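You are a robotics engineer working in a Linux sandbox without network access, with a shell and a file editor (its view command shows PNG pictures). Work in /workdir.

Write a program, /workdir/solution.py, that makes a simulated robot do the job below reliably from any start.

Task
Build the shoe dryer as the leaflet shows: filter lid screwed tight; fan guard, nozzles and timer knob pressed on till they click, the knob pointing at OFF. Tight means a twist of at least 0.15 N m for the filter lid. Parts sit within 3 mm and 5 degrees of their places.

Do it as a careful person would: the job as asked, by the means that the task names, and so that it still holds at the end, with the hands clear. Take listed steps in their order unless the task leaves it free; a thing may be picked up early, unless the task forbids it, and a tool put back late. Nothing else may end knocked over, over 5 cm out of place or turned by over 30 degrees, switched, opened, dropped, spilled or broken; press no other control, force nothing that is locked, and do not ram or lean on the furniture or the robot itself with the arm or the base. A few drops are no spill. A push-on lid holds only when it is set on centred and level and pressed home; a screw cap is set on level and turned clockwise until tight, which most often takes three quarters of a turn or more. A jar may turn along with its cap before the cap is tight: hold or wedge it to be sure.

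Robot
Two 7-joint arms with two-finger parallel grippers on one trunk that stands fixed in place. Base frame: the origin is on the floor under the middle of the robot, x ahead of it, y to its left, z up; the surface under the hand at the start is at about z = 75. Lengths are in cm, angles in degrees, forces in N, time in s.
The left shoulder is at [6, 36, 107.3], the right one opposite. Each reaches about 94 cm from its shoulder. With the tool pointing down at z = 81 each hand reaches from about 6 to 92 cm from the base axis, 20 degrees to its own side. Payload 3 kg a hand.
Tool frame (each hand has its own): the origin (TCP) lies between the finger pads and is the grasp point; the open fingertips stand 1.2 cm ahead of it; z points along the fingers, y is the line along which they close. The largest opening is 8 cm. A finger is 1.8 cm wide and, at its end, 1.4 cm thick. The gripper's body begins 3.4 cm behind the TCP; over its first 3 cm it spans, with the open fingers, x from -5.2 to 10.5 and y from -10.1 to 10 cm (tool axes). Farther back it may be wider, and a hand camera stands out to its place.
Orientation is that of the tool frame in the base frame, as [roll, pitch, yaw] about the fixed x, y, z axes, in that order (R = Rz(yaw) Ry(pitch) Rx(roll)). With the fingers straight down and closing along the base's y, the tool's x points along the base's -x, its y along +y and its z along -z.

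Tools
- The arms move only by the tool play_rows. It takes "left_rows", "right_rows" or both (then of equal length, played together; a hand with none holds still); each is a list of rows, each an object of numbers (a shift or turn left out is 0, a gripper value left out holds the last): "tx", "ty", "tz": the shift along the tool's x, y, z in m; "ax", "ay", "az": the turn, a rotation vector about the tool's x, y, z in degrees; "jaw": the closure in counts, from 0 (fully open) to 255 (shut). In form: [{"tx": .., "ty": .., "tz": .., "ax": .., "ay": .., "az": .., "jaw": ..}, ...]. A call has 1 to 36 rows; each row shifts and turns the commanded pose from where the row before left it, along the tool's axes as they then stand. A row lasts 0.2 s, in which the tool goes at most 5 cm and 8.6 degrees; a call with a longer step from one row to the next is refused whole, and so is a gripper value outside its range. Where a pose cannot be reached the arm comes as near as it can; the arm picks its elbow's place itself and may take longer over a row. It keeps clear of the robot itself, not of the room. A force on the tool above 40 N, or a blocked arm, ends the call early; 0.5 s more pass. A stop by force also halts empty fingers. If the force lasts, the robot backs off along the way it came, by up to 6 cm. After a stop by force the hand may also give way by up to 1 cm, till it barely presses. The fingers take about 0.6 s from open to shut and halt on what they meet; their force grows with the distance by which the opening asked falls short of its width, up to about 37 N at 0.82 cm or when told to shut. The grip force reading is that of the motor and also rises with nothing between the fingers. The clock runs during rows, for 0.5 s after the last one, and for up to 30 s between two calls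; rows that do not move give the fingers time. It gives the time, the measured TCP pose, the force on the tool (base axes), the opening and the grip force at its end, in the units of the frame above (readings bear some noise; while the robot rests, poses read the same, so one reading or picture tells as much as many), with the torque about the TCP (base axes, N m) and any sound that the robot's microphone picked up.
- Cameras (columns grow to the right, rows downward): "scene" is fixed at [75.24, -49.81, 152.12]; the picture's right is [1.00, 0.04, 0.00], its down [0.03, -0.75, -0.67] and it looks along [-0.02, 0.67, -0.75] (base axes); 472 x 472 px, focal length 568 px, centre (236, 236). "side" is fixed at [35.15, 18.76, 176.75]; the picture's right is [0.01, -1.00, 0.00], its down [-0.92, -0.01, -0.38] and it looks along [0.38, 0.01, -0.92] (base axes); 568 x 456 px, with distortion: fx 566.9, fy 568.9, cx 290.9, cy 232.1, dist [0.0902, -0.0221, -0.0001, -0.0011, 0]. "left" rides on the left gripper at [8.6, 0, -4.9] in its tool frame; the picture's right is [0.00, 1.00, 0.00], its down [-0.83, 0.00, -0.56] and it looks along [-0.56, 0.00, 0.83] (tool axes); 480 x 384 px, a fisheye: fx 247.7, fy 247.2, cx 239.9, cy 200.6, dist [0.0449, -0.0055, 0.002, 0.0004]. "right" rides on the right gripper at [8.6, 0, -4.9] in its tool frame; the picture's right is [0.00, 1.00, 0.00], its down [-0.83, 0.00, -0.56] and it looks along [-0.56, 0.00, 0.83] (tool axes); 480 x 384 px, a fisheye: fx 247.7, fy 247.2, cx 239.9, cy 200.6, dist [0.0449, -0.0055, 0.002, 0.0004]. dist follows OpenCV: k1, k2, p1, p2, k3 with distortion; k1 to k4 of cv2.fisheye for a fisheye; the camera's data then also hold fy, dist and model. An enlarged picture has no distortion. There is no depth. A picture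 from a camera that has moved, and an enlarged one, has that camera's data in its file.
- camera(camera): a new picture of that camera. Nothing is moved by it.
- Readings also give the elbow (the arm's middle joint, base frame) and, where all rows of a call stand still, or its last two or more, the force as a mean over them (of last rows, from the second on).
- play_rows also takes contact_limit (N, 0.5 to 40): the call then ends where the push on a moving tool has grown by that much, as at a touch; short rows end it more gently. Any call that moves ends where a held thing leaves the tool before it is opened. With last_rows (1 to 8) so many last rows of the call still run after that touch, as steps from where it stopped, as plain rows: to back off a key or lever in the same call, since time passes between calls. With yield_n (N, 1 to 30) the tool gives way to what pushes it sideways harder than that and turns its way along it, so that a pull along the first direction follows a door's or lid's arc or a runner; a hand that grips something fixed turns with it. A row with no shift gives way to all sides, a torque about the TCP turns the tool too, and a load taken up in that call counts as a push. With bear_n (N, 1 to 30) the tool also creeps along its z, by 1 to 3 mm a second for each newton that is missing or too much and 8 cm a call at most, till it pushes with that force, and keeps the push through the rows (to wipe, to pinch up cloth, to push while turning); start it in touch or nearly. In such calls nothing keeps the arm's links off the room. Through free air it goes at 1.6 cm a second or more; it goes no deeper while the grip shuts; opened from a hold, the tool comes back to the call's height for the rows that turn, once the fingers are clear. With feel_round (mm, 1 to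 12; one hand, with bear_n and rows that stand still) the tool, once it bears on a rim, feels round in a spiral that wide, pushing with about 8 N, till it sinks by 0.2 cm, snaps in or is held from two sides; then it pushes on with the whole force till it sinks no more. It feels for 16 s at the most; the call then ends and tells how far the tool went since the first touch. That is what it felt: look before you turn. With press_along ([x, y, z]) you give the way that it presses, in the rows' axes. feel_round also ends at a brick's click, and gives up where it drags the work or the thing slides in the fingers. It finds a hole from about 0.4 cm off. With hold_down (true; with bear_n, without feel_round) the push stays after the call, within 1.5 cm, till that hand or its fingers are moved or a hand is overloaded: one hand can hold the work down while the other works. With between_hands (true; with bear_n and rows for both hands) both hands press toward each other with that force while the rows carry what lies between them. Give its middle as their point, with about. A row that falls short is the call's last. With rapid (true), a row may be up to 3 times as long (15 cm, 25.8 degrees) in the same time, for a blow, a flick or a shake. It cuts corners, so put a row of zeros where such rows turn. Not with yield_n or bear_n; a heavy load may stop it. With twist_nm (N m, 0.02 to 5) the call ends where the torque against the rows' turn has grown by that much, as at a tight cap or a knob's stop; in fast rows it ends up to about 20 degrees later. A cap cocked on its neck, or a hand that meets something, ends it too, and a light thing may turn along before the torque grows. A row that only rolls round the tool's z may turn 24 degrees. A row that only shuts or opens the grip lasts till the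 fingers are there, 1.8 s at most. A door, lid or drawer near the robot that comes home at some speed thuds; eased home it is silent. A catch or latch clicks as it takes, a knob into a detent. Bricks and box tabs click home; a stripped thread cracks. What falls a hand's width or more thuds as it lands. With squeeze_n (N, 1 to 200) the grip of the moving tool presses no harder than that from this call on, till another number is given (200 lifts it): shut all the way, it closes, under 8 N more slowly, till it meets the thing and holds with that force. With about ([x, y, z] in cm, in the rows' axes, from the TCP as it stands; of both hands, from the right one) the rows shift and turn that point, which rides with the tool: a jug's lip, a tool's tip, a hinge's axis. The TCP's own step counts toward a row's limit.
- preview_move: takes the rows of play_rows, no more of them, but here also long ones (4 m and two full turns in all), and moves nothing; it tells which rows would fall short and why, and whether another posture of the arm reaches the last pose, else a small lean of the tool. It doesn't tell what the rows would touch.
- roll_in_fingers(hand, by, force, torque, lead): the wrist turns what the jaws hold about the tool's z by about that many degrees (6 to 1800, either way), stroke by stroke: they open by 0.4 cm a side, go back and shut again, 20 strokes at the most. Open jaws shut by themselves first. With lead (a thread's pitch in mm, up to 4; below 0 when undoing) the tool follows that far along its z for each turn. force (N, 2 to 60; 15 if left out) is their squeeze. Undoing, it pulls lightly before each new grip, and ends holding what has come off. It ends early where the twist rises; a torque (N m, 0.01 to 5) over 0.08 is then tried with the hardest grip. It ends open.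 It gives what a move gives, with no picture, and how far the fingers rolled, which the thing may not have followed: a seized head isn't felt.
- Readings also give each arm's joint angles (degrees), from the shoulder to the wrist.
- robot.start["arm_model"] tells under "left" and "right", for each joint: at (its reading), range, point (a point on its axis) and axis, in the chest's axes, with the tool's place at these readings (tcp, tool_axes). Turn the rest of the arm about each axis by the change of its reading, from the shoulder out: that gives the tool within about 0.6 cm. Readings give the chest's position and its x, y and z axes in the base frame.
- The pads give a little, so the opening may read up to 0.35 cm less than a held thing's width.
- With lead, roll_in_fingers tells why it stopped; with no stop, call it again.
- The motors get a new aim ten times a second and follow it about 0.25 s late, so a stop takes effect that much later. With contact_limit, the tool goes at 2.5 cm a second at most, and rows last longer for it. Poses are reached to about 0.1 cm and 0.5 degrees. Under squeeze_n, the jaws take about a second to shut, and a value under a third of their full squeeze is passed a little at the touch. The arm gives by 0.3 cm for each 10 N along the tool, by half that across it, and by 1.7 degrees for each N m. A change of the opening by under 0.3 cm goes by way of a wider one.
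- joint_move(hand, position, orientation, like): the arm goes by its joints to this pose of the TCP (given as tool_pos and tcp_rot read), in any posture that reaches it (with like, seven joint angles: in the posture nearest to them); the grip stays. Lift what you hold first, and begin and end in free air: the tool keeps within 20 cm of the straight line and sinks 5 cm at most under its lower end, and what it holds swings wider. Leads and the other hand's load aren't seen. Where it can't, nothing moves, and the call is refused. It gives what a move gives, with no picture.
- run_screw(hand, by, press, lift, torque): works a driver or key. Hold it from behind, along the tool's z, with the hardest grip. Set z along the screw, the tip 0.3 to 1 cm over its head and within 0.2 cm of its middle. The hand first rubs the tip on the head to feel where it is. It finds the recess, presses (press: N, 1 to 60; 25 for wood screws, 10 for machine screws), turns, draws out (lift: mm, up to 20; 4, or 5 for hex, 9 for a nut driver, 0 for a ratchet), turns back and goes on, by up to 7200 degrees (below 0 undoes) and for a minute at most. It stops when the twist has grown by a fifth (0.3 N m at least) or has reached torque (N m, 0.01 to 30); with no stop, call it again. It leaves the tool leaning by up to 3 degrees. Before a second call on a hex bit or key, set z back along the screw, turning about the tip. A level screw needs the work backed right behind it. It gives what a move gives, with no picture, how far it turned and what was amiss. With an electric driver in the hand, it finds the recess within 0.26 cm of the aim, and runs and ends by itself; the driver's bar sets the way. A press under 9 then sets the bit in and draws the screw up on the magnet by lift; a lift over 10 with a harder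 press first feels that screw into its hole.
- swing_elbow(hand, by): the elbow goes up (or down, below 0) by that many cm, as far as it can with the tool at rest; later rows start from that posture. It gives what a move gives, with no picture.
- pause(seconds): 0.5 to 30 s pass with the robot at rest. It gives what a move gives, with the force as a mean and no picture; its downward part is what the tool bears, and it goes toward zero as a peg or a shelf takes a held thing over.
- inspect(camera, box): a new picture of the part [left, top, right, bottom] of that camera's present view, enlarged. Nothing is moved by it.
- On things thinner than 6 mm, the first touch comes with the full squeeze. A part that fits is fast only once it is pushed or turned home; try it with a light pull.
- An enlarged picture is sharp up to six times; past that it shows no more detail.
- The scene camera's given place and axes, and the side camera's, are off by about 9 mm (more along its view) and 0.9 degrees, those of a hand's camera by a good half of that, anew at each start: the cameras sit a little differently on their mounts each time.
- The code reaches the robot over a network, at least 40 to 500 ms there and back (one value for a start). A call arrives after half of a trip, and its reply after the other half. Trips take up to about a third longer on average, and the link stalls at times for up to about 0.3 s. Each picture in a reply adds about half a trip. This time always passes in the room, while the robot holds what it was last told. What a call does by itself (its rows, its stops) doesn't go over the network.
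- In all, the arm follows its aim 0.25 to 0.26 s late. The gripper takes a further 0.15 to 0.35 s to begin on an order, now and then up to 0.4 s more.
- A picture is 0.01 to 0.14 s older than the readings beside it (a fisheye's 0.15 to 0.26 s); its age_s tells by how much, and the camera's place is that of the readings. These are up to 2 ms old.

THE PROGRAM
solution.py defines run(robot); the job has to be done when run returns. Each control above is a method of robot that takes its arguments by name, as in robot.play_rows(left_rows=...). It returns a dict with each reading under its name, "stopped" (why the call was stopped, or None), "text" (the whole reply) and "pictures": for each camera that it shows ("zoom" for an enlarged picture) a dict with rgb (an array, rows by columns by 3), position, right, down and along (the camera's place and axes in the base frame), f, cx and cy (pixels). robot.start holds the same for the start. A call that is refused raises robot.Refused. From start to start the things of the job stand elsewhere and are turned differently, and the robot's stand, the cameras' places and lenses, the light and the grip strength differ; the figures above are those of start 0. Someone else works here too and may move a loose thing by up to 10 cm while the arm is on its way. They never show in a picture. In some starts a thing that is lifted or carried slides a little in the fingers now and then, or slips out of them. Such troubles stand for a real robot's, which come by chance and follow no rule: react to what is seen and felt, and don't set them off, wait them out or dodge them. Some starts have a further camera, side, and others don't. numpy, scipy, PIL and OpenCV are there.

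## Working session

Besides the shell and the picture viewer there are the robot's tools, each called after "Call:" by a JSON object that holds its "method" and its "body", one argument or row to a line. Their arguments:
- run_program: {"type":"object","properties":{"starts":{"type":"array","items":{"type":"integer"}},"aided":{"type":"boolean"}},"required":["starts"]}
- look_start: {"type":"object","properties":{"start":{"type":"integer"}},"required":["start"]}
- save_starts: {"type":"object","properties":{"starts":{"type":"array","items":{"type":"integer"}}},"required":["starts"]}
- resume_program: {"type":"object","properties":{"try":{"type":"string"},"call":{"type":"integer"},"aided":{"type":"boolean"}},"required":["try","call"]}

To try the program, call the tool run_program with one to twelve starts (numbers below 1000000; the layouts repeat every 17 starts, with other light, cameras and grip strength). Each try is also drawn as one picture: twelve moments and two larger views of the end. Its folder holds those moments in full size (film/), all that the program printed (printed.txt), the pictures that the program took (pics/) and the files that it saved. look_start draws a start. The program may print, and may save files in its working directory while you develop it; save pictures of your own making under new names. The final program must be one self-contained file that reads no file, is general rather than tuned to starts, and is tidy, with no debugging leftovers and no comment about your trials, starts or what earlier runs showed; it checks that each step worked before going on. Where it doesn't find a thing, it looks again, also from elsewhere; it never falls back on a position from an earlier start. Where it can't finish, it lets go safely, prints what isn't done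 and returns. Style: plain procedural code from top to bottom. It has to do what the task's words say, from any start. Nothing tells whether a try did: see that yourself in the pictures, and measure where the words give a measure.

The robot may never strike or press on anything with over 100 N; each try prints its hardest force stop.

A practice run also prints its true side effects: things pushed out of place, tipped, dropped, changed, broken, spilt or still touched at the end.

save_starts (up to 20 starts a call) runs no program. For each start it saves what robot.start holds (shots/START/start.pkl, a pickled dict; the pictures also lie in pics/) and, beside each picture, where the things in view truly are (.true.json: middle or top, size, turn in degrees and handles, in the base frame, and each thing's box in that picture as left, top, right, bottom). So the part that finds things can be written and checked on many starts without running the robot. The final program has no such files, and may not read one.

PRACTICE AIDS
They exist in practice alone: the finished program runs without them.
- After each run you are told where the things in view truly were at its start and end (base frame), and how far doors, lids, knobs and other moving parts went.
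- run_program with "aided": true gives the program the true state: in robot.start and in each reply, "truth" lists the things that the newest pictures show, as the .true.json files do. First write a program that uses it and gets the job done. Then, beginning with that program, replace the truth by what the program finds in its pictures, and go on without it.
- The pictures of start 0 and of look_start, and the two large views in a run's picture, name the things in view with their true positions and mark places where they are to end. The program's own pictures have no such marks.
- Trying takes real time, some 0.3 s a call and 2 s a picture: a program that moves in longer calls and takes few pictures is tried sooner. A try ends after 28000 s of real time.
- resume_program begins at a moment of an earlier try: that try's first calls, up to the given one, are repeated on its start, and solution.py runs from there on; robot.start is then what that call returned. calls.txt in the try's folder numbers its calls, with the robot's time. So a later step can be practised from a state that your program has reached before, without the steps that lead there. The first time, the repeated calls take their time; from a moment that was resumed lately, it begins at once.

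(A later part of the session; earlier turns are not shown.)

```bash
cd /workdir; cat src/f_job.py; cat dev.py; cat lg.py; cat build.py; ls runs | tail -30
```

```text
# ---------------------------------------------------------------- the job

def held_pose(hand):
    position, axes = tool(hand)
    return position + axes @ S.held.foot, axes @ S.held.axis


def check_place(part, pic):
    """Makes sure that a part is where and as it is thought to be, and notes its exact place."""
    if locate(part, [pic]) < 0.5:
        doubt(part, "is not where it should be")
    if standing(part) and dot(towards_top([pic], part.kind, part), part.axis) < 0:
        doubt(part, "is the other way up")
    if part.kind == "knob" and part.axis[2] > 0.97:
        part.arrow, match = read_arrow(pic, part.foot, part.axis)
        if match < 0.8:
            doubt(part, "does not show its arrow")


def close_on(pick, position):
    hand, part = pick.hand, pick.part
    steer(hand, position, pick.axes, PAD, UP, (3.0, 0.05, 0, 0, 0), 0.12)
    if tool(hand)[0][2] > position[2] + 0.6:
        doubt(part, "could not be reached")
    play(hand, [{"jaw": 255}], squeeze_n=200)
    if opening_of(hand) < 1 or pick.square and abs(opening_of(hand) - width_of(part.kind) + 0.1) > 0.4:
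        play(hand, [{"jaw": jaw(pick.opening)}])
        doubt(part, "was missed by the fingers")
    S.held = hold_of(pick, *tool(hand))
    S.held.width = opening_of(hand)


def take(pick):
    travel(pick.hand, pick.position + HOVER * UP, pick.axes, pick.opening)
    foot, axis = pick.part.foot, pick.part.axis
    check_place(pick.part, look(pick.hand))
    swing = turn(np.degrees(np.cross(axis, pick.part.axis)[2]) * UP)
    pick.axes = swing @ pick.axes
    close_on(pick, pick.part.foot + swing @ (pick.position - foot))


def check_hold(pic):
    """Measures how far the part has slid down, and perhaps shifted or turned, between the fingers.
    Gives the share of its outline that was seen."""
    kind, (position, axes) = S.held.part.kind, pic.tool
    foot, axis = held_pose(pic.hand)
    pivot, slides = dot(position + axes @ PAD - foot, axis), np.arange(0, min(height_of(kind), 3.4), 0.55)
    across, closing, best = unit(np.cross(axes[:, 1], UP)), axes[:, 1], None
    for shift, lean, tips in ((0.001, 0.001, [0]), (0.2, 0.001, [0]), (0.2, 3, [-25, -16, -7, 0, 7, 16, 25])):
        ways = np.array([across * shift, closing * 0.001, UP * 0.3]), np.array([closing * lean, across * 0.001])
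        found = max((fit([pic], kind, foot + pivot * (axis - tipped) - slide * UP, tipped, *ways, pivot, 0.4)
                     for slide in slides for tipped in turn(np.outer(tips, closing)) @ axis), key=lambda found: found.support)
        telling = lean < 1 or kind == "tube" or angle_between(found.axis, axis) > 8
        if best is None or telling and found.support > best.support + 0.25 * abs(best.support) + 25:
            best = found
    if best.share > 0.45:
        S.held.foot, S.held.axis = (best.foot - position) @ axes, best.axis @ axes
        if kind == "knob" and best.axis[2] > 0.9:
            arrow, match = read_arrow(pic, best.foot, best.axis)
            S.held.arrow = arrow @ axes if match > 0.93 else S.held.arrow
    return best.share


def carry(hand, goal):
    """Brings the held part over a goal and looks at it. Gives the tool's pose at the goal."""
    kind, pose = S.held.part.kind, place_option(hand, S.held, goal)
    if np.isfinite(pose.cost):
        aside = unit(pose.axes[:, 0] * [1, 1, 0]) * (2.5 if kind == "tube" and goal.place else 0)
        travel(hand, pose.position + goal.rise * UP + aside, pose.axes)
        pic, axis = look(hand), S.held.axis
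        check_grip(hand)
        if (check_hold(pic) < 0.45 or angle_between(axis, S.held.axis) > 8) and goal.place:
            raise Mishap(f"the {kind} lies askew in the fingers")
        if goal.place and not S.base_checked and not base_in_place(pic):
            S.base_checked, S.base_known = True, False
            raise Mishap("the base seems to have moved")
        better = place_option(hand, S.held, goal, pose.axes)
        pose = better if goal.place or np.isfinite(better.cost) else pose
    if not np.isfinite(pose.cost):
        raise Mishap(f"the {kind} cannot be set down as it is held")
    return pose


def let_go(hand):
    """Opens the fingers and lifts the hand. Gives a picture of the part."""
    hold = S.held
    hold.part.foot, hold.part.axis = held_pose(hand)
    S.held, S.engaged = None, False
    play(hand, [{"jaw": jaw(hold.opening)}])
    position, axes = tool(hand)
    go(hand, position + HOVER * UP, axes, step=1.5)
    return look(hand)


def put_aside(hand, spot):
    part, pose = S.held.part, carry(hand, spot)
    if not steer(hand, pose.position, pose.axes, S.held.foot, UP, (1.5, 0.8), 0.3):
        shift_by(hand, -1.6 * UP, 2.5)
    pic = let_go(hand)
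    axis = unit(part.axis * ([1, 1, 0] if spot.leans[0] == 90 else UP))
    middle = middle_of(part.kind, part)
    part.foot = np.r_[middle[:2], TABLE + depth_of(part.kind, axis)] - height_of(part.kind) / 2 * axis
    part.axis, part.level = axis, TABLE
    check_place(part, pic)


def above_seat(hand, goal):
    return held_pose(hand)[0][2] - goal.foot[2]


def engage(hand, goal, pose):
    """Leads the held part into or over its mate. Where it lands on the rim, it tries a little aside."""
    S.engaged = True
    for aside in [(0, 0), (0.2, 0), (-0.2, 0), (0, 0.2), (0, -0.2), (0.4, 0), (-0.4, 0)]:
        mouth = pose.position + goal.entry * UP + (pose.axes[:, :2] @ aside) * [1, 1, 0]
        touch = steer(hand, mouth, pose.axes, S.held.foot, UP, (1.1, 0.6, 0.45, 0.35, 0.25, 0.2), 0.05)
        if touch or shift_by(hand, -above_seat(hand, goal) * UP, 4):
            bear(hand, 5, yield_n=2)
        if above_seat(hand, goal) < goal.entry - 0.4:
            return
        shift_by(hand, 1.2 * UP, 8)
    S.base_known = False
    raise Mishap(f"the {S.held.part.kind} did not find its way on")


def press_home(hand, goal):
    kind = S.held.part.kind
    join, S.engaged = JOINS[kind], True
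    for force in (min(join.push, 8), join.push, join.push, join.push + 4, join.push + 7):
        if above_seat(hand, goal) > 0.9:
            shift_by(hand, -above_seat(hand, goal) * UP, 4)
        bear(hand, force, yield_n=3)
        if S.clicked if join.clicks else above_seat(hand, goal) < 0.4 and S.reply[hand + "_contact_force"][2] > 2.5:
            return
    raise Mishap(f"the {kind} did not go home")


def screw_tight(hand):
    """Turns the lid till the twist rises. If that comes early, the lid is cocked and is undone."""
    wrist, rolled, tight = S.reply[hand + "_joint angles"][6], 0, False
    while not tight and rolled < 2500:
        tight = "twist" in (act("roll_in_fingers", hand=hand, by=1800, force=20, torque=0.25, lead=1.25) or "")
        rolled += abs(S.reply["fingers rolled"]) + 1
    if not tight or rolled < 600:
        act("roll_in_fingers", hand=hand, by=-1800, force=20, lead=-1.25)
    hold, S.held = S.held, None
    play(hand, [{"jaw": jaw(7)}])
    play(hand, [{"az": SIDES[hand] * (S.reply[hand + "_joint angles"][6] - wrist) / 15}] * 15)
    if not tight or rolled < 600:
        doubt(hold.part, "did not get tight")
    S.held = hold


def finish(pick, goal):
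    """Seats the held part, lets go and checks it. A knob is turned to OFF if it points beside it."""
    hand, part, join = pick.hand, pick.part, JOINS[pick.part.kind]
    seat = on_deck(goal.place, join.seat - LID_TRAVEL * (part.kind == "lid"))
    for _ in range(6):
        if part.kind != "collar":
            press_home(hand, goal)
        if part.kind == "lid":
            screw_tight(hand)
        position, pick.axes = tool(hand)
        pic = let_go(hand)
        found, off = fit([pic], part.kind, seat, UP, np.eye(3) * 0.1, np.eye(3)[:2] * 0.001), 0
        if found.share < join.shows or np.linalg.norm(found.foot - seat) > 0.5:
            doubt(part, "is not in its place")
        part.foot, part.axis, part.level = seat, UP, seat[2]
        if part.kind == "knob":
            part.arrow = read_arrow(pic, found.foot, UP)[0]
            off = np.degrees(np.arctan2(np.cross(part.arrow, goal.arrow)[2], dot(part.arrow, goal.arrow)))
        if abs(off) < 2.5 and (S.clicked or not join.clicks):
            part.place = goal.place
            S.base_known = np.linalg.norm((found.foot - seat)[:2]) < 0.22
            return
        close_on(pick, position)
        steps = int(min(abs(off), 20)) + 1
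        row = dict(zip(("ax", "ay", "az"), map(float, tool(hand)[1][2] * np.clip(off, -20, 20) / steps)))
        play(hand, [row] * steps, contact_limit=12)
    raise Mishap(f"the {part.kind} did not stay as it should")


def transfer(plan, goal):
    pick, hand = plan.pick, plan.pick.hand
    S.tried.append(pick)
    take(pick)
    if plan.goal is goal and threaded(pick.part, goal) and above_seat(hand, goal) < goal.entry - 0.3:
        return finish(pick, goal)
    go(hand, tool(hand)[0] + HOVER * UP, pick.axes, step=1.0)
    if plan.goal is not goal:
        return put_aside(hand, plan.goal)
    engage(hand, goal, carry(hand, goal))
    finish(pick, goal)


def withdraw():
    """Gets the working hand up and empty, whatever it was doing."""
    hand = S.working
    if hand is None:
        return
    stuck = S.held and S.engaged and (S.clicked or shift_by(hand, HOVER * UP, 12))
    S.engaged = False
    if stuck:
        let_go(hand)
    elif tool(hand)[0][2] < 103:
        shift_by(hand, HOVER * UP, 12)
    if S.held:
        polar = angle_between(held_pose(hand)[1], UP)
        spots = [spot for lean in (0, 90, polar) for spot in free_spots(S.held.part, [lean])]
        costs = [place_option(hand, S.held, spot).cost + abs(spot.leans[0] - polar) / 20 + (spot.leans[0] == polar) for spot in spots]
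        if np.isfinite(costs).any():
            return put_aside(hand, spots[np.argmin(costs)])
        S.parts = others(S.held.part)
        shift_by(hand, -30 * UP, 2.5)
        let_go(hand)


def note_seated(kind):
    """A part that needs neither a click nor a turn may have dropped into its place by itself."""
    for part in S.parts:
        for place in free_places(kind):
            seat = on_deck(place, JOINS[kind].seat)
            if part.kind == kind != "lid" and not JOINS[kind].clicks and part.axis[2] > 0.99 and np.linalg.norm(part.foot - seat) < 0.4:
                part.foot, part.axis, part.place = seat, UP, place


def install(kind):
    """Fits one more part of a kind, and mends what goes wrong on the way."""
    troubled, places = False, free_places(kind)
    S.base_checked, S.clicked, S.tried, S.studied = False, False, [], []
    for _ in range(20):
        try:
            if troubled:
                withdraw()
            if not S.base_known:
                follow_base()
            if troubled or any(map(missing, JOINS)):
                survey()
                note_seated(kind)
            troubled, parts = False, [part for part in S.parts if part.kind == kind and part.place is None]
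            if free_places(kind) == places:
                if not parts:
                    raise Mishap(f"no {kind} is in sight")
                goal = goal_for(kind, places[0])
                transfer(plan_transfer(parts, goal), goal)
            if free_places(kind) != places:
                return
        except Mishap as mishap:
            print(f"Trying again, as {mishap}.")
            troubled = True
    raise Mishap(f"the {kind} could not be fitted")


def persist(action):
    for attempt in range(3):
        try:
            return action()
        except Mishap as mishap:
            if attempt == 2:
                raise
            print(f"Trying again, as {mishap}.")


def stand_clear():
    withdraw()
    park(S.working or "left")


def run(robot):
    S.robot, S.reply, S.random = robot, robot.start, np.random.default_rng(0)
    S.held, S.working, S.engaged, S.clicked, S.base_known = None, "right", False, False, True
    S.shoulder = {hand: np.add(robot.start["arm_model"][hand]["point"][0], robot.start["chest position"]) for hand in SIDES}
    S.mount = {hand: np.zeros(6) for hand in SIDES}
    S.white = {hand: np.float32(170) for hand in SIDES}
    S.base, S.leaflet, S.wall, S.parts = None, np.array([88.0, 22.0, 0.0]), 63.0, []
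    S.fixtures = [block((70, 20), TRAY + height_of("tube"), 0, (99, 99))]
    try:
        persist(get_bearings)
        for kind in JOINS:
            while free_places(kind):
                install(kind)
    except Mishap as mishap:
        print(f"Giving up, as {mishap}.")
    try:
        persist(stand_clear)
    except Mishap as mishap:
        print(f"The hands may not be clear, as {mishap}.")
    undone = [f"{len(free_places(kind))} {kind}" for kind in JOINS if free_places(kind)]
    print("Not fitted: " + ", ".join(undone) + "." if undone else "The shoe dryer is built.")


# ================================================================ development only
import pickle as _pk, traceback as _tb
np.set_printoptions(precision=2, suppress=True, linewidth=200)
_L = open('log.txt', 'w'); _D = []; _T = Record(truth=[], n=0)
_NM = {'fan wheel':'wheel','fan guard':'guard','air filter':'filter','air tube':'tube','drip collar':'collar','nozzle':'nozzle'}
def _log(*a):
    print(f"{S.reply['clock']:6.1f} #{_T.n}", *a, file=_L, flush=True)
def _true(kind, foot, axis):
    mid = foot + height_of(kind) / 2 * axis
    c = [t for t in _T.truth if _NM.get(t['name']) == kind]
    if not c: return ''
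    t = min(c, key=lambda t: np.linalg.norm(mid - t['centre']))
    return f"est-true {mid - t['centre']} tilt est {angle_between(axis, UP):.1f} true {t['tilt']}"
class _Robot:
    def __init__(s, r): s.r = r; s.start = r.start; s.Refused = r.Refused
    def __getattr__(s, name):
        def f(**k):
            r = getattr(s.r, name)(**k); _T.n += 1
            if r.get('pictures'):
                _T.truth = r.get('truth', []); _T.raw = list(r['pictures'].values())[0]
            if name not in ('camera', 'inspect', 'pause', 'preview_move'):
                h = k.get('hand') or ('left' if 'left_rows' in k else 'right')
                o = {a: b for a, b in k.items() if not a.endswith('_rows') and a not in ('press_along', 'hand')}
                ex = [l for l in r['text'].split('\n') if not l.startswith(('stop', 'clock', 'left', 'right', 'chest'))]
                rows = k.get(h + '_rows', [])
                if name == 'swing_elbow': o['elbow'] = r[h + '_elbow']
                if set(o) - {'contact_limit'} or r['stopped'] or ex or (len(rows) == 1 and set(rows[0]) == {'jaw'}):
                    _log('   ', name[:4], h[0], len(rows), o, np.array(r[h + '_tool_pos']), np.array(r[h + '_tcp_rot']), 'F', np.array(r[h + '_contact_force']), 'open', r[h + '_opening'], (r['stopped'] or '')[:110], ex or '')
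            return r
        return f
def _wrap(name, after=None, before=None):
    f = globals()[name]
    def g(*a, **k):
        if before: before(*a, **k)
        out = f(*a, **k)
        if after: after(out, *a, **k)
        return out
    globals()[name] = g
def _keep(pic, *a, **k):
    raw = dict(_T.raw); raw['rgb'] = cv2.imencode('.png', raw['rgb'])[1]
    _D.append(_pk.dumps(dict(n=_T.n, raw=raw, hand=pic.hand, tool=pic.tool, opening=opening_of(pic.hand), truth=_T.truth,
                   S={k: v for k, v in vars(S).items() if k not in ('robot', 'reply')})))
_wrap('look', _keep); _wrap('look_closely', _keep)
def _plan(p, *a, **k):
    q = p.pick; _log('PLAN', q.part.kind, q.hand, 'at', q.middle, '' if q.part.axis[2] > .999 else q.part.axis, 'spin %.0f' % lean_and_spin(q.axes)[1], 'tilt %.0f' % -np.degrees(np.arcsin(q.axes[2, 0])), 'roll %.0f' % np.degrees(np.arcsin(q.axes[2, 1])), 'open %.1f' % q.opening, 'cost %.1f' % q.cost, 'to', p.goal.place, p.goal.foot, int(p.goal.leans[0]), '' if q.square else 'LOOSE')
_wrap('transfer', before=_plan)
def _found(*a):
    _log('FOUND', 'base', S.base, 'leaflet', S.leaflet, 'wall %.1f' % S.wall, [f"{p.kind[:2]} {p.foot[0]:.1f} {p.foot[1]:.1f} {p.foot[2]:.1f}" + ('' if p.axis[2] > .999 else str(p.axis)) for p in S.parts if p.place is None], 'missing', [k for k in JOINS if missing(k)])
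_wrap('find_standing_parts', _found); _wrap('survey', _found)
_wrap('search_anyhow', lambda o, pics, kind, *a: _log('  search', kind, ['%.2f %s %s' % (r, (f + height_of(kind) / 2 * ax).round(1), ax.round(1)) for r, f, ax in o]))
_wrap('study', lambda o, g: _log('  STUDY', g.kind, middle_of(g.kind, g), 'best', middle_of(g.kind, _T.best), _T.best.axis, 'share %.2f' % _T.best.share, _T.best.support, f'TAKEN {S.parts[-1].foot} {S.parts[-1].axis}' if len(S.parts) > _T.np else 'no', _true(g.kind, _T.best.foot, _T.best.axis)), lambda g: vars(_T).update(np=len(S.parts), best=None))
_wrap('fit_freely', lambda o, *a: (getattr(_T, 'best', None) is None or o.support > _T.best.support) and vars(_T).update(best=o))
_wrap('locate', lambda o, p, pics: len(pics) == 1 and _log('  locate', p.kind, p.foot, 'moved', p.foot - _T.f0, 'share %.2f' % o, _true(p.kind, p.foot, p.axis)), lambda p, pics: vars(_T).update(f0=p.foot))
_wrap('fit', lambda o, pics, kind, foot, axis, spread, *a, **k: len(pics) == 1 and spread[0, 0] == 0.1 and not S.held and _log('  fit', kind, o.foot, 'moved', o.foot - foot, 'turned %.1f' % angle_between(axis, o.axis), 'share %.2f' % o.share, _true(kind, o.foot, o.axis)))
_wrap('fit_base', lambda o, *a, **k: _log('  base', S.base, 'share %.2f' % o))
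_wrap('find_arrow', lambda o, *a: _log('  arrow %.1f' % (np.degrees(np.arctan2(o[0][1], o[0][0])) - S.base[2]), 'match %.2f' % o[1]))
_wrap('place_option', lambda o, hand, hold, goal, near=None: near is not None and _log('  place', o.position, 'spin %.0f' % lean_and_spin(o.axes)[1], 'tilt %.0f' % -np.degrees(np.arcsin(o.axes[2, 0])), 'axis', o.axes @ hold.axis, 'cost %.1f' % o.cost, 'goal', goal.foot))
_wrap('travel', lambda o, hand, p, R, *a: _log('  travelled', hand, p, 'err', tool(hand)[0] - p, '%.1f' % np.degrees(Rotation.from_matrix(R.T @ tool(hand)[1]).magnitude()), np.array(S.reply[hand + '_joint angles']).round()))
_wrap('let_go', before=lambda hand, *a: _log('  let go', held_pose(hand)[0], 'clicked', S.clicked))
_wrap('check_hold', lambda o, pic: _log('  hold', S.held.part.kind, 'changed', S.held.foot - _T.foot, 'turned %.1f' % angle_between(S.held.axis, _T.axis), 'share %.2f' % o, _true(S.held.part.kind, *held_pose(pic.hand))), lambda pic: vars(_T).update(foot=S.held.foot, axis=S.held.axis))
_wrap('steer', lambda o, hand, p, R, point, away, stages, tol: _log('  steered', 'touch' if o else '', 'calls', _T.n - _T.n0, 'err', tool(hand)[0] + tool(hand)[1] @ point - p - R @ point), lambda *a: vars(_T).update(n0=_T.n))
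_wrap('engage', lambda o, hand, goal, pose: _log('  engaged', held_pose(hand)[0] - goal.foot))
_wrap('press_home', lambda o, hand, goal: _log('  home', held_pose(hand)[0] - goal.foot))
_Mishap = Mishap
class Mishap(_Mishap):
    def __init__(s, m): super().__init__(m); _log('MISHAP', m)
class _Stop(Exception): pass
_run = run
def run(robot):
    try: _run(_Robot(robot))
    except _Stop: pass
    except Exception: _tb.print_exc(); _tb.print_exc(file=_L)
    finally:
        _pk.dump(_D, open('data.pkl', 'wb')); _log('END'); _L.close()
import sys,re
f,a,b=sys.argv[1],float(sys.argv[2]),float(sys.argv[3]); skip=sys.argv[4].split(',') if len(sys.argv)>4 else []
for l in open(f'/workdir/runs/{f}/log.txt'):
    try: t=float(l.split()[0])
    except: continue
    if not a<=t<=b or any(s in l for s in skip): continue
    l=re.sub(r'stopped in row (\d+) \(\w+ hand\): ',r'STOP\1 ',l); l=re.sub(r'the force on the tool changed.*?(\[|$)',r'touch \1',l); l=re.sub('; the commanded.*','',l)
    l=re.sub(r'\s+',' ',l).replace('[ ','[').replace(' ]',']').replace("'",'').replace('contact_limit','cl').replace('est-true','e')
    print(l[:230])
"""build.py [dev|final] ; build.py resume RUN CALL SNIPPET_FILE"""
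import glob,sys,pickle,base64
src=''.join(open(f).read() for f in sorted(glob.glob('/workdir/src/[a-z]_*.py')))
open('/workdir/sol_lib.py','w').write(src)
dev=open('/workdir/dev.py').read()
if 'dev' in sys.argv: open('/workdir/solution.py','w').write(src+dev+''.join(open(f).read() for f in sys.argv[2:]))
if 'final' in sys.argv: open('/workdir/solution.py','w').write(src)
if 'resume' in sys.argv:
    run,n,snip=sys.argv[2],int(sys.argv[3]),open(sys.argv[4]).read()
    D=[pickle.loads(d) for d in pickle.load(open(f'/workdir/runs/{run}/data.pkl','rb'))]
    d=[d for d in D if d['n']<=n][-1]; print('state of call',d['n'])
    open('/workdir/solution.py','w').write(src+dev+f'''
import base64 as _b64
def _run(robot):
    vars(S).update(_pk.loads(_b64.b64decode({base64.b64encode(pickle.dumps(d['S']))!r})))
    S.robot, S.reply, _T.n = robot, robot.start, {n}
    if 'left_tool_pos' not in S.reply: S.reply = robot.r.pause(seconds=0.5); _T.n += 1
    _go()
'''+snip)
011_start49
011_start50
011_start53
011_start54
012_start47
013_start54
014_start42
014_start45
014_start47
014_start54
015_start45
015_start47
015_start49
015_start5
015_start54
016_start49
017_start32
018_start32
019_start100
019_start101
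019_start102
019_start103
019_start104
019_start105
019_start106
019_start107
019_start108
019_start109
019_start110
019_start111
```

```bash
cd /workdir; for s in 100 101 102 103 104 105 106 107 108 109 110 111; do echo "== $s"; grep -E "MISHAP|END" runs/019_start$s/log.txt | cut -c1-150; grep -E "arrow" runs/019_start$s/log.txt | tail -1; grep -E "roll" runs/019_start$s/log.txt | grep -v PLAN | sed -e 's/.*F \[/F [/' | cut -c1-260; done; ls runs/019_start100 runs/019_start100/film
```

```text
== 100
 612.9 #345 MISHAP the tube did not find its way on
1130.3 #662 END
 424.6 #215   arrow 1.8 match 0.97
F [ 0.4  0.2 -0.2] open 7.12 the twist at the wrist rose to the torque asked for ['fingers rolled: 1062.0', 'strokes: 8']
== 101
 887.4 #518 END
 386.0 #195   arrow 1.9 match 0.96
F [-0.4  0.3  0.2] open 7.12 the twist at the wrist rose to the torque asked for ['fingers rolled: 1062.0', 'strokes: 8']
== 102
 129.0 #74 MISHAP the guard was missed by the fingers
1101.4 #670 END
 622.5 #348   arrow 1.3 match 0.97
F [ 1.1  0.1 -0.1] open 7.15 the twist at the wrist rose to the torque asked for ['head pan, tilt: [19.5, 41.4]', 'fingers rolled: 1051.0', 'strokes: 8']
== 103
 763.6 #425 MISHAP the tube did not find its way on
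 919.8 #527 MISHAP the collar is not where it should be
1390.1 #808 END
 513.2 #263   arrow -0.4 match 0.97
F [ 0.1 -0.1 -1.1] open 7.17 the twist at the wrist rose to the torque asked for ['fingers rolled: 1051.0', 'strokes: 8']
== 104
 198.3 #128 MISHAP the lid was missed by the fingers
 458.4 #238 MISHAP the knob cannot be set down as it is held
 597.4 #338 MISHAP the tube slipped out
 774.7 #434 MISHAP the tube slipped out
1004.6 #571 MISHAP the tube was missed by the fingers
1115.9 #636 MISHAP the left arm did not get there: stopped in row 3 (left hand): the force on the tool passed its limit at 40 N (the readings are from
1578.5 #948 END
 577.5 #326   arrow 0.0 match 0.97
F [0.4 0.2 0. ] open 7.02 the twist at the wrist rose to the torque asked for ['fingers rolled: 1061.0', 'strokes: 8']
== 105
 675.3 #321 MISHAP the tube slipped out
1215.3 #597 END
 490.5 #223   arrow -1.6 match 0.97
F [ 1.  -0.4 -0.3] open 7.15 the twist at the wrist rose to the torque asked for ['fingers rolled: 1051.0', 'strokes: 8']
== 106
 806.7 #428 MISHAP the nozzle is not where it should be
1080.7 #586 END
 414.1 #198   arrow -1.4 match 0.96
F [0.4 0.3 0.5] open 7.1 the twist at the wrist rose to the torque asked for ['fingers rolled: 1052.0', 'strokes: 8']
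== 107
  81.6 #43 MISHAP the wheel could not be reached
 714.8 #428 MISHAP the base seems to have moved
1045.9 #655 END
 455.6 #259   arrow 1.2 match 0.97
F [ 0.1 -0.5  1.2] open 7.16 the twist at the wrist rose to the torque asked for ['fingers rolled: 1051.0', 'strokes: 8']
== 108
1177.0 #596 END
 463.2 #209   arrow -1.0 match 0.97
F [0.4 0.6 0.6] open 7.17 the twist at the wrist rose to the torque asked for ['fingers rolled: 1052.0', 'strokes: 8']
== 109
 144.9 #77 MISHAP the guard slipped out
 265.4 #136 MISHAP the guard is the other way up
 408.2 #211 MISHAP the filter is not where it should be
1391.1 #731 END
 836.7 #414   arrow -0.2 match 0.97
F [-0.2  0.4 -0.5] open 7.13  ['fingers rolled: 930.0', 'strokes: 6']
F [-0.1 -0.7 -0.9] open 7.19 the twist at the wrist rose to the torque asked for ['fingers rolled: 135.0', 'strokes: 3']
== 110
 265.8 #151 MISHAP the lid slipped out
1061.3 #561 MISHAP the collar was missed by the fingers
1216.1 #644 MISHAP the nozzle slipped out
1540.2 #825 END
 712.9 #354   arrow -0.3 match 0.97
F [-0.1  0.7 -0.9] open 7.15 the twist at the wrist rose to the torque asked for ['fingers rolled: 1052.0', 'strokes: 8']
== 111
 809.9 #473 MISHAP the nozzle is not where it should be
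 982.6 #584 END
 386.0 #203   arrow 0.9 match 0.96
F [-0.3  0.  -0.4] open 7.1 the twist at the wrist rose to the torque asked for ['fingers rolled: 1053.0', 'strokes: 8']
runs/019_start100:
calls.txt
data.pkl
film
film.png
log.txt
pics
printed.txt
solution.py

runs/019_start100/film:
00_0s.png
01_34s.png
02_84s.png
03_122s.png
04_171s.png
05_239s.png
06_368s.png
07_505s.png
08_693s.png
09_903s.png
10_1002s.png
11_1130s.png
```

```bash
cd /workdir; python3 lg.py 019_start104 170 215 'travelled,swin'; echo ....; python3 lg.py 019_start104 420 470 'travelled,swin,steered';  echo ....; python3 lg.py 019_start104 575 1130 'travelled,swin,steered,  play,search'
```

```text
 184.1 #119 base [72.15 27.07 -7.03] share 0.73 
 184.1 #119 PLAN lid left at [62.63 -8.61 76.25] spin 48 tilt -0 roll 0 open 6.0 cost 0.3 to (-5.0, 4.0) [67.68 31.65 84.27] 0 
 190.6 #124 locate lid [62.6 -8.6 75.5] moved [-0.03 0.01 0.] share 0.96 
 195.4 #126 steered calls 2 err [0.05 0.08 0.07] 
 195.4 #127 play l 1 {squeeze_n: 200} [62.65 -8.51 77.] [-179.9 -0.1 -131.7] F [-0.2 -0.2 0.8] open 0.0 
 196.8 #128 play l 1 {} [62.65 -8.51 77.] [-179.9 -0.1 -131.7] F [0.1 -0.7 -0.9] open 6.1 
 198.3 #128 MISHAP the lid was missed by the fingers 
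....
 435.9 #223 play l 1 {} [67.66 31.65 85.37] [179.7 -0.3 25.] F [-0.3 -0.7 0.1] open 7.02 
 440.2 #224 let go [67.61 31.74 83.91] clicked False 
 440.2 #225 play l 1 {} [67.68 31.64 85.37] [179.7 0.6 143.] F [0.4 -0.2 -0.3] open 6.01 
 443.8 #228 fit lid [67.63 31.69 83.96] moved [-0.05 0.04 0.04] turned 0.0 share 0.87 
 443.8 #228 PLAN knob left at [84.22 4.27 76.43] spin -18 tilt 24 roll 0 open 4.3 cost 3.2 to (-5.0, -4.5) [66.64 23.21 80.65] 0 
 449.5 #233 locate knob [84.21 4.29 75.5] moved [-0.01 0.03 -0.] share 0.66 
 449.5 #234 arrow 30.0 match 0.97 
 454.5 #237 play l 1 {squeeze_n: 200} [84.16 4.35 77.78] [179.8 24.3 161.9] F [0.7 -0.2 -0.6] open 2.91 
 458.4 #238 MISHAP the knob cannot be set down as it is held 
....
 577.5 #325 fit knob [66.71 23.29 80.56] moved [0.07 0.08 -0.09] turned 0.0 share 1.00 
 577.5 #326 arrow 0.0 match 0.97 
 577.5 #326 PLAN tube left at [81.88 57.39 83.] spin 36 tilt 12 roll 0 open 3.9 cost 0.1 to (5.8, -12.2) [76.41 14.25 80.6] 0 
 584.4 #331 locate tube [81.82 57.29 75.5] moved [-0.06 -0.1 -0.] share 0.83 
 597.4 #338 MISHAP the tube slipped out 
 691.5 #390 STUDY tube [68.71 49.68 76.8] best [68.77 49.68 76.86] [-0.96 0.27 0.02] share 0.81 226 TAKEN [75.98 47.63 76.74] [-0.96 0.27 0.02] 
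 716.3 #399 STUDY nozzle [66.93 54.47 77.52] best [66.93 54.56 78.28] [-0. -0. 1.] share 0.78 138 TAKEN [66.95 54.56 75.5] [0. 0. 1.] 
 716.3 #399 FOUND base [72.15 27.07 -7.03] leaflet [90.26 38.01 -2.] wall 70.0 [no 68.9 1.1 75.5, no 69.6 -8.0 75.5, co 76.9 1.7 75.5, co 74.8 52.2 75.5, no 66.0 60.6 75.5, co 77.6 -7.4 75.5, co 74.0 61.3 75.5, tu 81.3 63.5 75.5, 
 716.3 #399 PLAN tube left at [81.32 63.53 83.] spin 66 tilt 18 roll 0 open 3.9 cost 0.4 to (5.8, -12.2) [76.41 14.25 80.6] 0 
 730.3 #406 locate tube [81.26 63.42 75.5] moved [-0.06 -0.11 -0.] share 0.72 
 745.9 #416 hold tube changed [0.47 -0. 1.41] turned 0.0 share 0.88 
 745.9 #416 place [76.35 14.29 95.41] spin -30 tilt 18 axis [-0. 0. 1.] cost 0.0 goal [76.41 14.25 80.6] 
 753.3 #420 engaged [-0.03 -0.02 0.04] 
 754.6 #421 home [0.1 -0.08 0.02] 
 754.6 #421 let go [76.51 14.17 80.62] clicked False 
 759.1 #425 fit tube [76.46 14.27 80.6] moved [0.04 0.02 -0.] turned 0.0 share 0.88 
 759.1 #425 PLAN tube left at [84.65 -2.27 83.] spin -24 tilt 30 roll 0 open 3.9 cost 1.1 to (5.8, 12.2) [79.4 38.46 80.6] 0 
 764.1 #429 locate tube [84.7 -2.32 75.5] moved [0.05 -0.05 0.] share 0.82 
 774.7 #434 MISHAP the tube slipped out 
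 860.7 #482 STUDY tube [84.4 -2.34 85.55] best [84.56 -2.31 83.06] [0.01 0.01 1.] share 0.75 223 TAKEN [84.63 -2.3 75.5] [0. 0. 1.] 
 860.7 #482 FOUND base [72.15 27.07 -7.03] leaflet [90.26 38.01 -2.] wall 70.0 [no 68.9 1.1 75.5, no 69.6 -8.0 75.5, co 76.9 1.7 75.5, co 74.8 52.2 75.5, no 66.0 60.6 75.5, co 77.6 -7.4 75.5, co 74.0 61.3 75.5, tu 85.1 -8.5 75.5, 
 860.7 #482 PLAN tube left at [84.63 -2.3 83.] spin 159 tilt -30 roll 0 open 3.9 cost 1.6 to (5.8, 12.2) [79.4 38.46 80.6] 0 
 882.3 #492 locate tube [84.6 -2.28 75.5] moved [-0.03 0.02 0.] share 0.85 
 899.8 #502 hold tube changed [-0.01 -0. 0.02] turned 0.0 share 0.97 
 899.8 #502 place [79.42 38.31 94.04] spin -84 tilt -30 axis [0. -0. 1.] cost 0.2 goal [79.4 38.46 80.6] 
 908.4 #506 engaged [0. -0.03 -0.01] 
 909.8 #507 home [0.01 -0.06 -0.02] 
 909.8 #507 let go [79.41 38.41 80.58] clicked False 
 914.0 #511 fit tube [79.38 38.39 80.58] moved [-0.02 -0.07 -0.02] turned 0.0 share 0.77 
 914.0 #511 PLAN tube right at [85.11 -8.46 83.] spin 18 tilt 24 roll 0 open 3.9 cost 0.5 to (-5.8, -12.2) [64.9 15.67 80.6] 0 
 927.3 #519 locate tube [85.13 -8.47 75.5] moved [0.02 -0. -0.] share 0.86 
 940.1 #528 hold tube changed [-0.03 0. -0.07] turned 0.0 share 0.89 
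 940.1 #528 place [64.8 15.52 93.82] spin 54 tilt 24 axis [-0. -0. 1.] cost 0.0 goal [64.9 15.67 80.6] 
 948.0 #532 engaged [-0. 0.02 0.06] 
 949.3 #533 home [0.09 0.08 -0.01] 
 949.3 #533 let go [64.99 15.75 80.59] clicked False 
 953.6 #537 fit tube [64.92 15.72 80.6] moved [0.02 0.05 0.] turned 0.0 share 0.80 
 953.6 #537 PLAN nozzle left at [66.95 54.56 78.19] spin 81 tilt -12 roll 0 open 5.2 cost 0.2 to None [48. 33. 75.] 0 
 966.8 #546 locate nozzle [66.88 54.56 75.5] moved [-0.06 0.01 0.] share 0.79 
 981.4 #555 hold nozzle changed [-0.01 0. 0.05] turned 0.0 share 0.97 
 981.4 #555 place [48.04 32.99 78.3] spin -12 tilt -12 axis [0. -0. 1.] cost 0.0 goal [48. 33. 75.] 
 987.0 #558 let go [48.04 32.97 74.95] clicked False 
 990.8 #562 locate nozzle [47.95 32.92 75.] moved [-0.09 -0.03 0.] share 0.97 
 990.8 #562 PLAN tube left at [68.77 49.68 76.86] [-0.96 0.27 0.02] spin -14 tilt 20 roll -20 open 7.5 cost 4.6 to None [45. 18. 75.] 0 
 996.5 #567 locate tube [76. 47.77 76.74] moved [0.02 0.13 -0.] share 0.85 
1004.6 #571 MISHAP the tube was missed by the fingers 
1090.1 #623 STUDY tube [69.04 50.21 76.66] best [68.97 50.19 76.89] [0.96 -0.26 -0.01] share 0.92 312 TAKEN [76.21 48.21 76.81] [-0.96 0.26 0.01] 
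1090.1 #623 FOUND base [72.15 27.07 -7.03] leaflet [90.26 38.01 -2.] wall 70.0 [no 68.9 1.1 75.5, no 69.6 -8.0 75.5, co 76.9 1.7 75.5, co 74.8 52.2 75.5, no 66.0 60.6 75.5, co 77.6 -7.4 75.5, co 74.0 61.3 75.5, no 48.0 32.9 75.0, 
1090.1 #623 PLAN tube left at [68.97 50.19 76.89] [-0.96 0.26 0.01] spin -16 tilt 20 roll -7 open 7.5 cost 5.1 to None [45. 18. 75.] 0 
1100.2 #628 locate tube [75.64 48.51 76.81] moved [-0.56 0.29 -0.] share 0.87 
1115.9 #636 MISHAP the left arm did not get there: STOP3 the force on the tool passed its limit at 40 N (the readings are from after the stop) 
1122.9 #641 hold tube changed [-4.1 -0.02 1.76] turned 0.0 share 0.82 
1122.9 #641 place [45.65 16.92 87.07] spin -60 tilt -69 axis [-0. 0. 1.] cost 0.0 goal [45. 18. 75.] 
1128.3 #644 let go [45.03 17.91 75.26] clicked False 
```

View /workdir/runs/019_start104/film.png

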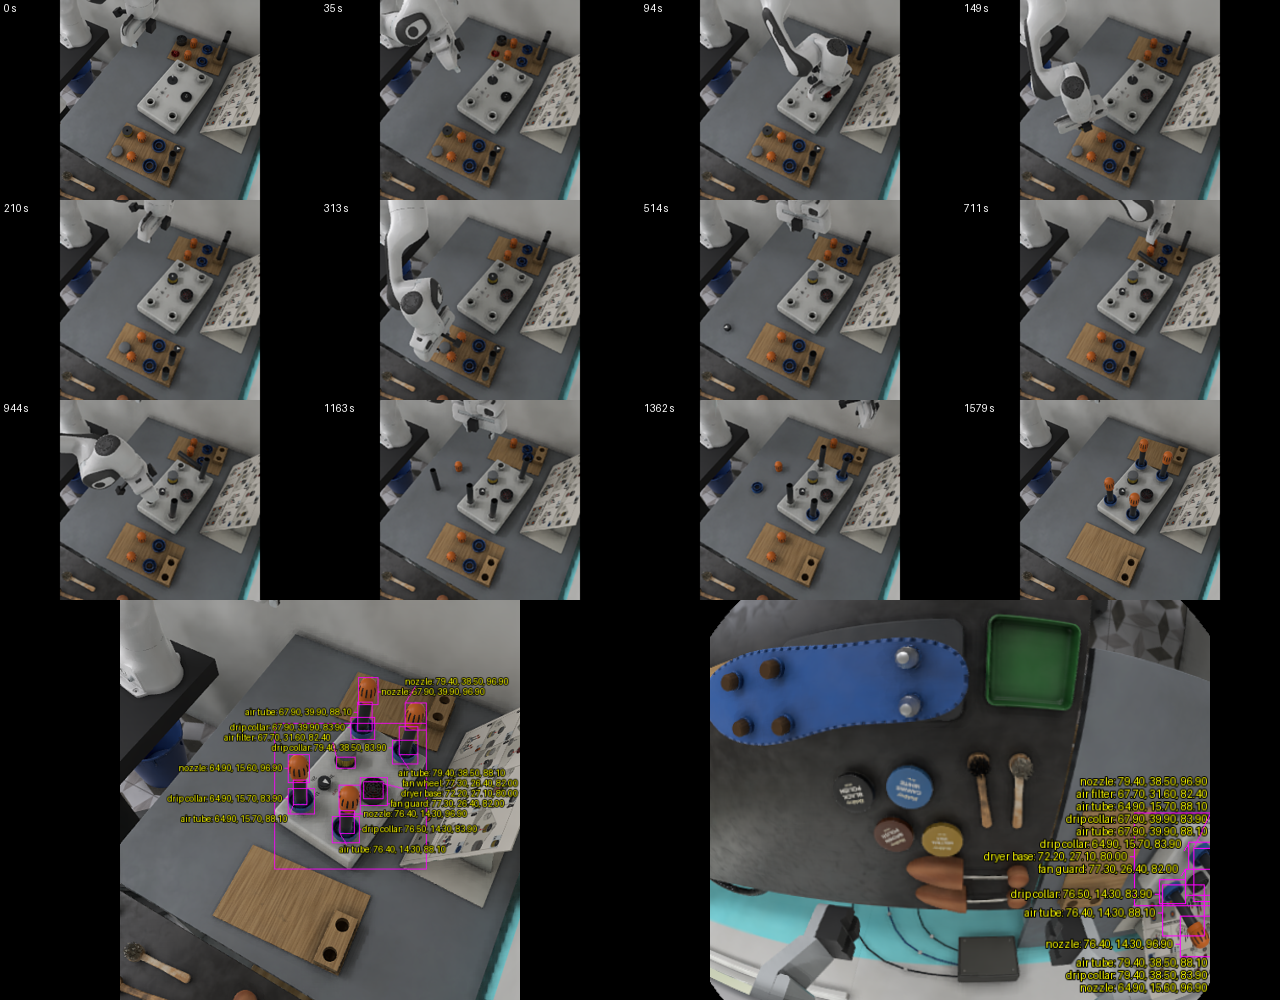

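```bash
cd /workdir; python3 lg.py 019_start104 990 1010 ; python3 lg.py 019_start104 1090 1135; cat runs/019_start104/printed.txt | tail -12; grep -n -E "^ *(63[0-9]|64[01]) " runs/019_start104/calls.txt | cut -c1-250
```

```text
 990.8 #562 locate nozzle [47.95 32.92 75.] moved [-0.09 -0.03 0.] share 0.97 
 990.8 #562 PLAN tube left at [68.77 49.68 76.86] [-0.96 0.27 0.02] spin -14 tilt 20 roll -20 open 7.5 cost 4.6 to None [45. 18. 75.] 0 
 995.4 #565 travelled left [69.2 51.42 85.75] err [0.1 -0.12 0.04] 0.2 [-21. 33. 3. 107. 42. 41. -65.] 
 996.5 #567 locate tube [76. 47.77 76.74] moved [0.02 0.13 -0.] share 0.85 
1001.0 #569 steered calls 2 err [-0.03 0.07 0.07] 
1001.0 #570 play l 1 {squeeze_n: 200} [69.24 51.68 79.17] [-158.8 19.9 170.6] F [0.2 0.8 5.7] open 0.0 
1002.8 #571 play l 1 {} [69.22 51.66 79.16] [-158.7 19.8 170.6] F [1.1 0.6 0.5] open 7.42 
1004.6 #571 MISHAP the tube was missed by the fingers 
1090.1 #623 search tube [0.51 [69. 50.2 76.9] [-1. 0.2 -0.], 0.45 [69.4 49.1 82.5] [0.6 -0. -0.8]] 
1090.1 #623 STUDY tube [69.04 50.21 76.66] best [68.97 50.19 76.89] [0.96 -0.26 -0.01] share 0.92 312 TAKEN [76.21 48.21 76.81] [-0.96 0.26 0.01] 
1090.1 #623 FOUND base [72.15 27.07 -7.03] leaflet [90.26 38.01 -2.] wall 70.0 [no 68.9 1.1 75.5, no 69.6 -8.0 75.5, co 76.9 1.7 75.5, co 74.8 52.2 75.5, no 66.0 60.6 75.5, co 77.6 -7.4 75.5, co 74.0 61.3 75.5, no 48.0 32.9 75.0, 
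1090.1 #623 PLAN tube left at [68.97 50.19 76.89] [-0.96 0.26 0.01] spin -16 tilt 20 roll -7 open 7.5 cost 5.1 to None [45. 18. 75.] 0 
1099.2 #626 travelled left [69.42 51.95 84.74] err [0.08 0.03 0.01] 0.2 [-32. 34. 18. 113. 19. 23. -52.] 
1100.2 #628 locate tube [75.64 48.51 76.81] moved [-0.56 0.29 -0.] share 0.87 
1104.8 #630 steered calls 2 err [-0.02 0. -0.] 
1104.8 #631 play l 1 {squeeze_n: 200} [68.81 52.18 77.74] [-173. 20.1 165.6] F [0.8 0.2 0.] open 2.47 
1114.5 #636 play l 3 {} [45.65 16.96 88.89] [179.7 -70.5 120.4] F [-0.3 -0.3 -0.2] open 2.43 STOP3 the force on the tool passed its limit at 40 N (the readings are from after the [heard: thud] 
1115.9 #636 MISHAP the left arm did not get there: STOP3 the force on the tool passed its limit at 40 N (the readings are from after the stop) 
1121.8 #639 travelled left [45.53 17.09 86.62] err [0.05 -0.18 0.68] 1.0 [18. 42. 22. 99. -31. 112. -6.] 
1122.9 #641 hold tube changed [-4.1 -0.02 1.76] turned 0.0 share 0.82 
1122.9 #641 place [45.65 16.92 87.07] spin -60 tilt -69 axis [-0. 0. 1.] cost 0.0 goal [45. 18. 75.] 
1127.0 #643 steered calls 2 err [0.04 -0.07 0.81] 
1127.0 #644 play l 4 {cl: 2.5} [45.64 16.9 87.34] [180. -69. 120.] F [0.9 0.2 0.3] open 2.43 STOP3 touch 
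1128.3 #644 let go [45.03 17.91 75.26] clicked False 
1128.3 #645 play l 1 {} [45.64 16.9 87.34] [180. -69. 120.] F [-0.2 0.1 0.4] open 7.43 
1132.3 #648 locate tube [45.05 17.84 75.] moved [0.04 -0.11 -0.] share 0.74 
Trying again, as the lid was missed by the fingers.
Trying again, as the knob cannot be set down as it is held.
Trying again, as the tube slipped out.
Trying again, as the tube slipped out.
Trying again, as the tube was missed by the fingers.
Trying again, as the left arm did not get there: stopped in row 3 (left hand): the force on the tool passed its limit at 40 N (the readings are from after the stop); the commanded pose is now the measured one.
The shoe dryer is built.
630:630 1104.8 s play_rows
631:631 1106.2 s play_rows
632:632 1108.3 s play_rows
633:633 1109.7 s play_rows
634:634 1112.2 s play_rows
635:635 1114.5 s play_rows
636:636 1115.9 s play_rows
637:637 1119.7 s play_rows
638:638 1120.7 s play_rows
639:639 1121.8 s play_rows
640:640 1122.9 s pause
641:641 1123.0 s camera
```

```bash
cd /workdir; python3 lg.py 019_start100 545 640 'travelled,swin' ; echo; python3 lg.py 019_start103 690 790 'travelled,swin'
```

```text
 546.5 #290 hold tube changed [-0.76 -0. 0.2] turned 1.2 share 0.73 
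 546.5 #290 place [70.43 8.67 93.96] spin 24 tilt 11 axis [-0. -0. 1.] cost 0.1 goal [71. 8.93 80.6] 
 554.6 #294 steered calls 4 err [-0.04 -0.01 0.21] 
 554.6 #295 play r 6 {cl: 4} [70.5 8.62 96.38] [-180. 10.7 -156.1] F [0.1 -0.2 -0.3] open 2.49 STOP3 touch 
 555.8 #296 play r 4 {bear_n: 5, yield_n: 2} [70.51 8.65 96.37] [-180. 10.6 -156.] F [-0.5 -0.8 5.3] open 2.49 
 562.7 #301 steered calls 4 err [0.03 -0. 0.36] 
 562.7 #302 play r 7 {cl: 4} [70.3 8.46 96.43] [-179.9 11. -156.1] F [-0.3 0. 0.8] open 2.49 STOP3 touch 
 563.9 #303 play r 4 {bear_n: 5, yield_n: 2} [70.3 8.48 96.42] [-179.9 11.1 -156.] F [-0.6 -0.1 4.7] open 2.49 
 572.6 #310 steered calls 6 err [-0.14 0.05 0.25] 
 572.6 #311 play r 6 {cl: 4} [70.55 8.77 96.39] [-180. 10.5 -156.1] F [0.3 1.8 0.3] open 2.49 STOP3 touch 
 573.9 #312 play r 4 {bear_n: 5, yield_n: 2} [70.56 8.69 96.38] [-180. 10.6 -156.1] F [-0.2 -0.6 5.1] open 2.49 
 581.7 #318 steered calls 5 err [0.03 -0. 0.29] 
 581.7 #319 play r 7 {cl: 4} [70.29 8.86 96.41] [-179.9 10.9 -155.7] F [0.7 -0.6 0.5] open 2.49 STOP3 touch 
 583.0 #320 play r 4 {bear_n: 5, yield_n: 2} [70.31 8.82 96.4] [179.9 10.9 -155.7] F [-1.1 -0.2 4.2] open 2.49 
 591.8 #327 steered calls 6 err [-0.11 -0.01 0.2] 
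 591.8 #328 play r 6 {cl: 4} [70.41 8.47 96.4] [179.9 10.7 -156.2] F [0.4 0.4 -0.5] open 2.49 STOP2 touch 
 593.1 #329 play r 4 {bear_n: 5, yield_n: 2} [70.42 8.49 96.39] [-180. 10.7 -156.2] F [-0.4 0.3 4.7] open 2.49 
 598.8 #333 steered calls 3 err [-0.01 0.03 0.37] 
 598.8 #334 play r 7 {cl: 4} [70.16 8.51 96.42] [179.9 10.7 -156.2] F [0.3 0.3 0.1] open 2.49 STOP3 touch 
 600.1 #335 play r 4 {bear_n: 5, yield_n: 2} [70.15 8.53 96.41] [-180. 10.7 -156.2] F [0.7 -0.4 5.] open 2.49 
 608.8 #342 steered calls 6 err [-0. -0.01 0.26] 
 608.8 #343 play r 7 {cl: 4} [70.81 8.81 96.38] [179.9 10.7 -156.2] F [0.5 -0.5 0.3] open 2.49 STOP3 touch 
 610.0 #344 play r 4 {bear_n: 5, yield_n: 2} [70.81 8.82 96.37] [179.9 10.7 -156.2] F [-0.3 0.1 4.6] open 2.49 
 612.9 #345 MISHAP the tube did not find its way on 
 622.6 #350 hold tube changed [0.01 0. 0.04] turned 0.0 share 0.57 
 622.6 #350 place [50.49 14.63 88.4] spin 36 tilt 11 axis [-0. -0. 1.] cost 0.0 goal [51. 15. 75.] 
 628.1 #352 steered calls 2 err [-0.01 -0.11 0.86] 
 628.1 #353 play r 4 {cl: 2.5} [50.53 14.55 88.35] [-179.9 10.8 -144.] F [-0.2 -0.5 -0.6] open 2.49 STOP4 touch 
 629.7 #353 let go [51.05 14.9 74.95] clicked False 
 629.7 #354 play r 1 {} [50.51 14.65 88.33] [-179.9 10.8 -144.] F [-0.8 -1. 0.2] open 3.88 
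 634.6 #357 locate tube [50.37 14.39 75.] moved [-0.68 -0.52 -0.] share 0.96 

 690.2 #369 locate tube [47.87 9.06 75.] moved [-0.08 -0.01 -0.] share 0.88 
 695.5 #371 steered calls 2 err [-0.02 0.12 -0.] 
 695.5 #372 play l 1 {squeeze_n: 200} [47.85 9.2 88.3] [179.6 -0.2 131.8] F [0. -0.6 0.2] open 2.56 
 706.0 #378 hold tube changed [1.04 -0. -0.17] turned 2.9 share 0.75 
 706.0 #378 place [69.89 32.33 93.75] spin -18 tilt 3 axis [-0. 0. 1.] cost 0.2 goal [69.63 32.41 80.6] 
 715.8 #384 steered calls 6 err [0.01 0.07 0.16] 
 715.8 #385 play l 6 {cl: 4} [69.92 32.28 96.37] [179.9 2.7 162.1] F [-0.3 -0.2 0.1] open 2.56 STOP2 touch 
 716.9 #386 play l 4 {bear_n: 5, yield_n: 2} [69.94 32.28 96.36] [179.9 2.7 162.1] F [-0.1 0.3 4.2] open 2.56 
 721.6 #389 steered calls 2 err [-0.02 0.03 0.69] 
 721.6 #390 play l 7 {cl: 4} [69.69 32.37 96.37] [179.9 2.8 161.6] F [-0.5 -0.3 0.1] open 2.56 STOP3 touch 
 723.0 #391 play l 4 {bear_n: 5, yield_n: 2} [69.71 32.37 96.36] [179.9 2.7 161.6] F [-0.3 -0.7 5.9] open 2.56 
 731.4 #398 steered calls 6 err [0.04 0.06 0.22] 
 731.4 #399 play l 6 {cl: 4} [70.14 32.27 96.38] [179.8 2.8 161.6] F [0. 0.8 0.] open 2.56 STOP2 touch 
 732.5 #400 play l 4 {bear_n: 5, yield_n: 2} [70.15 32.24 96.39] [179.8 2.7 161.6] F [-0.8 -0.4 4.] open 2.56 
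 741.0 #407 steered calls 6 err [-0.1 -0.04 0.2] 
 741.0 #408 play l 6 {cl: 4} [70.03 32.52 96.4] [-179.8 2.4 161.6] F [-0.2 0.5 -0.1] open 2.56 STOP2 touch 
 742.1 #409 play l 4 {bear_n: 5, yield_n: 2} [70.04 32.5 96.39] [-179.8 2.4 161.6] F [-2.1 0.3 5.3] open 2.56 
 747.2 #412 steered calls 2 err [0. -0.03 0.6] 
 747.2 #413 play l 7 {cl: 4} [69.81 32.17 96.38] [-179.8 3.1 162.1] F [0.5 0.5 0.2] open 2.56 STOP3 touch 
 748.5 #414 play l 4 {bear_n: 5, yield_n: 2} [69.81 32.21 96.36] [-179.7 3.1 162.1] F [-1. 0. 5.4] open 2.56 
 753.3 #417 steered calls 2 err [-0.02 0.02 0.53] 
 753.3 #418 play l 7 {cl: 4} [69.5 32.49 96.35] [179.9 2.8 162.1] F [-0.2 0.4 0.2] open 2.56 STOP3 touch 
 754.6 #419 play l 4 {bear_n: 5, yield_n: 2} [69.5 32.52 96.34] [179.9 2.8 162.1] F [-0.2 0.4 4.2] open 2.56 
 759.5 #422 steered calls 2 err [-0.02 0.02 0.61] 
 759.5 #423 play l 7 {cl: 4} [70.28 32.2 96.41] [179.9 2.7 161.6] F [0.3 0.5 0.7] open 2.56 STOP3 touch 
 760.8 #424 play l 4 {bear_n: 5, yield_n: 2} [70.32 32.25 96.4] [179.9 2.7 161.6] F [-0.8 -0.5 3.8] open 2.56 
 763.6 #425 MISHAP the tube did not find its way on 
 773.9 #431 hold tube changed [-0.84 -0. 0.13] turned 2.1 share 1.00 
 773.9 #431 place [47.94 0.07 88.25] spin -48 tilt 1 axis [-0. 0. 1.] cost 0.1 goal [48. 0. 75.] 
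 779.8 #433 steered calls 2 err [-0.06 -0.05 0.8] 
 779.8 #434 play l 4 {cl: 2.5} [47.88 -0.01 88.29] [-179.8 0.5 131.8] F [0.2 -0.5 -0.5] open 2.56 STOP4 touch 
 781.2 #434 let go [47.89 -0.1 75.04] clicked False 
 781.2 #435 play l 1 {} [48.01 0.03 88.29] [-179.8 0.5 131.8] F [0. 0.8 0.1] open 3.82 
 785.4 #438 locate tube [47.93 -0.12 75.] moved [0.01 -0.04 0.] share 0.88 
```

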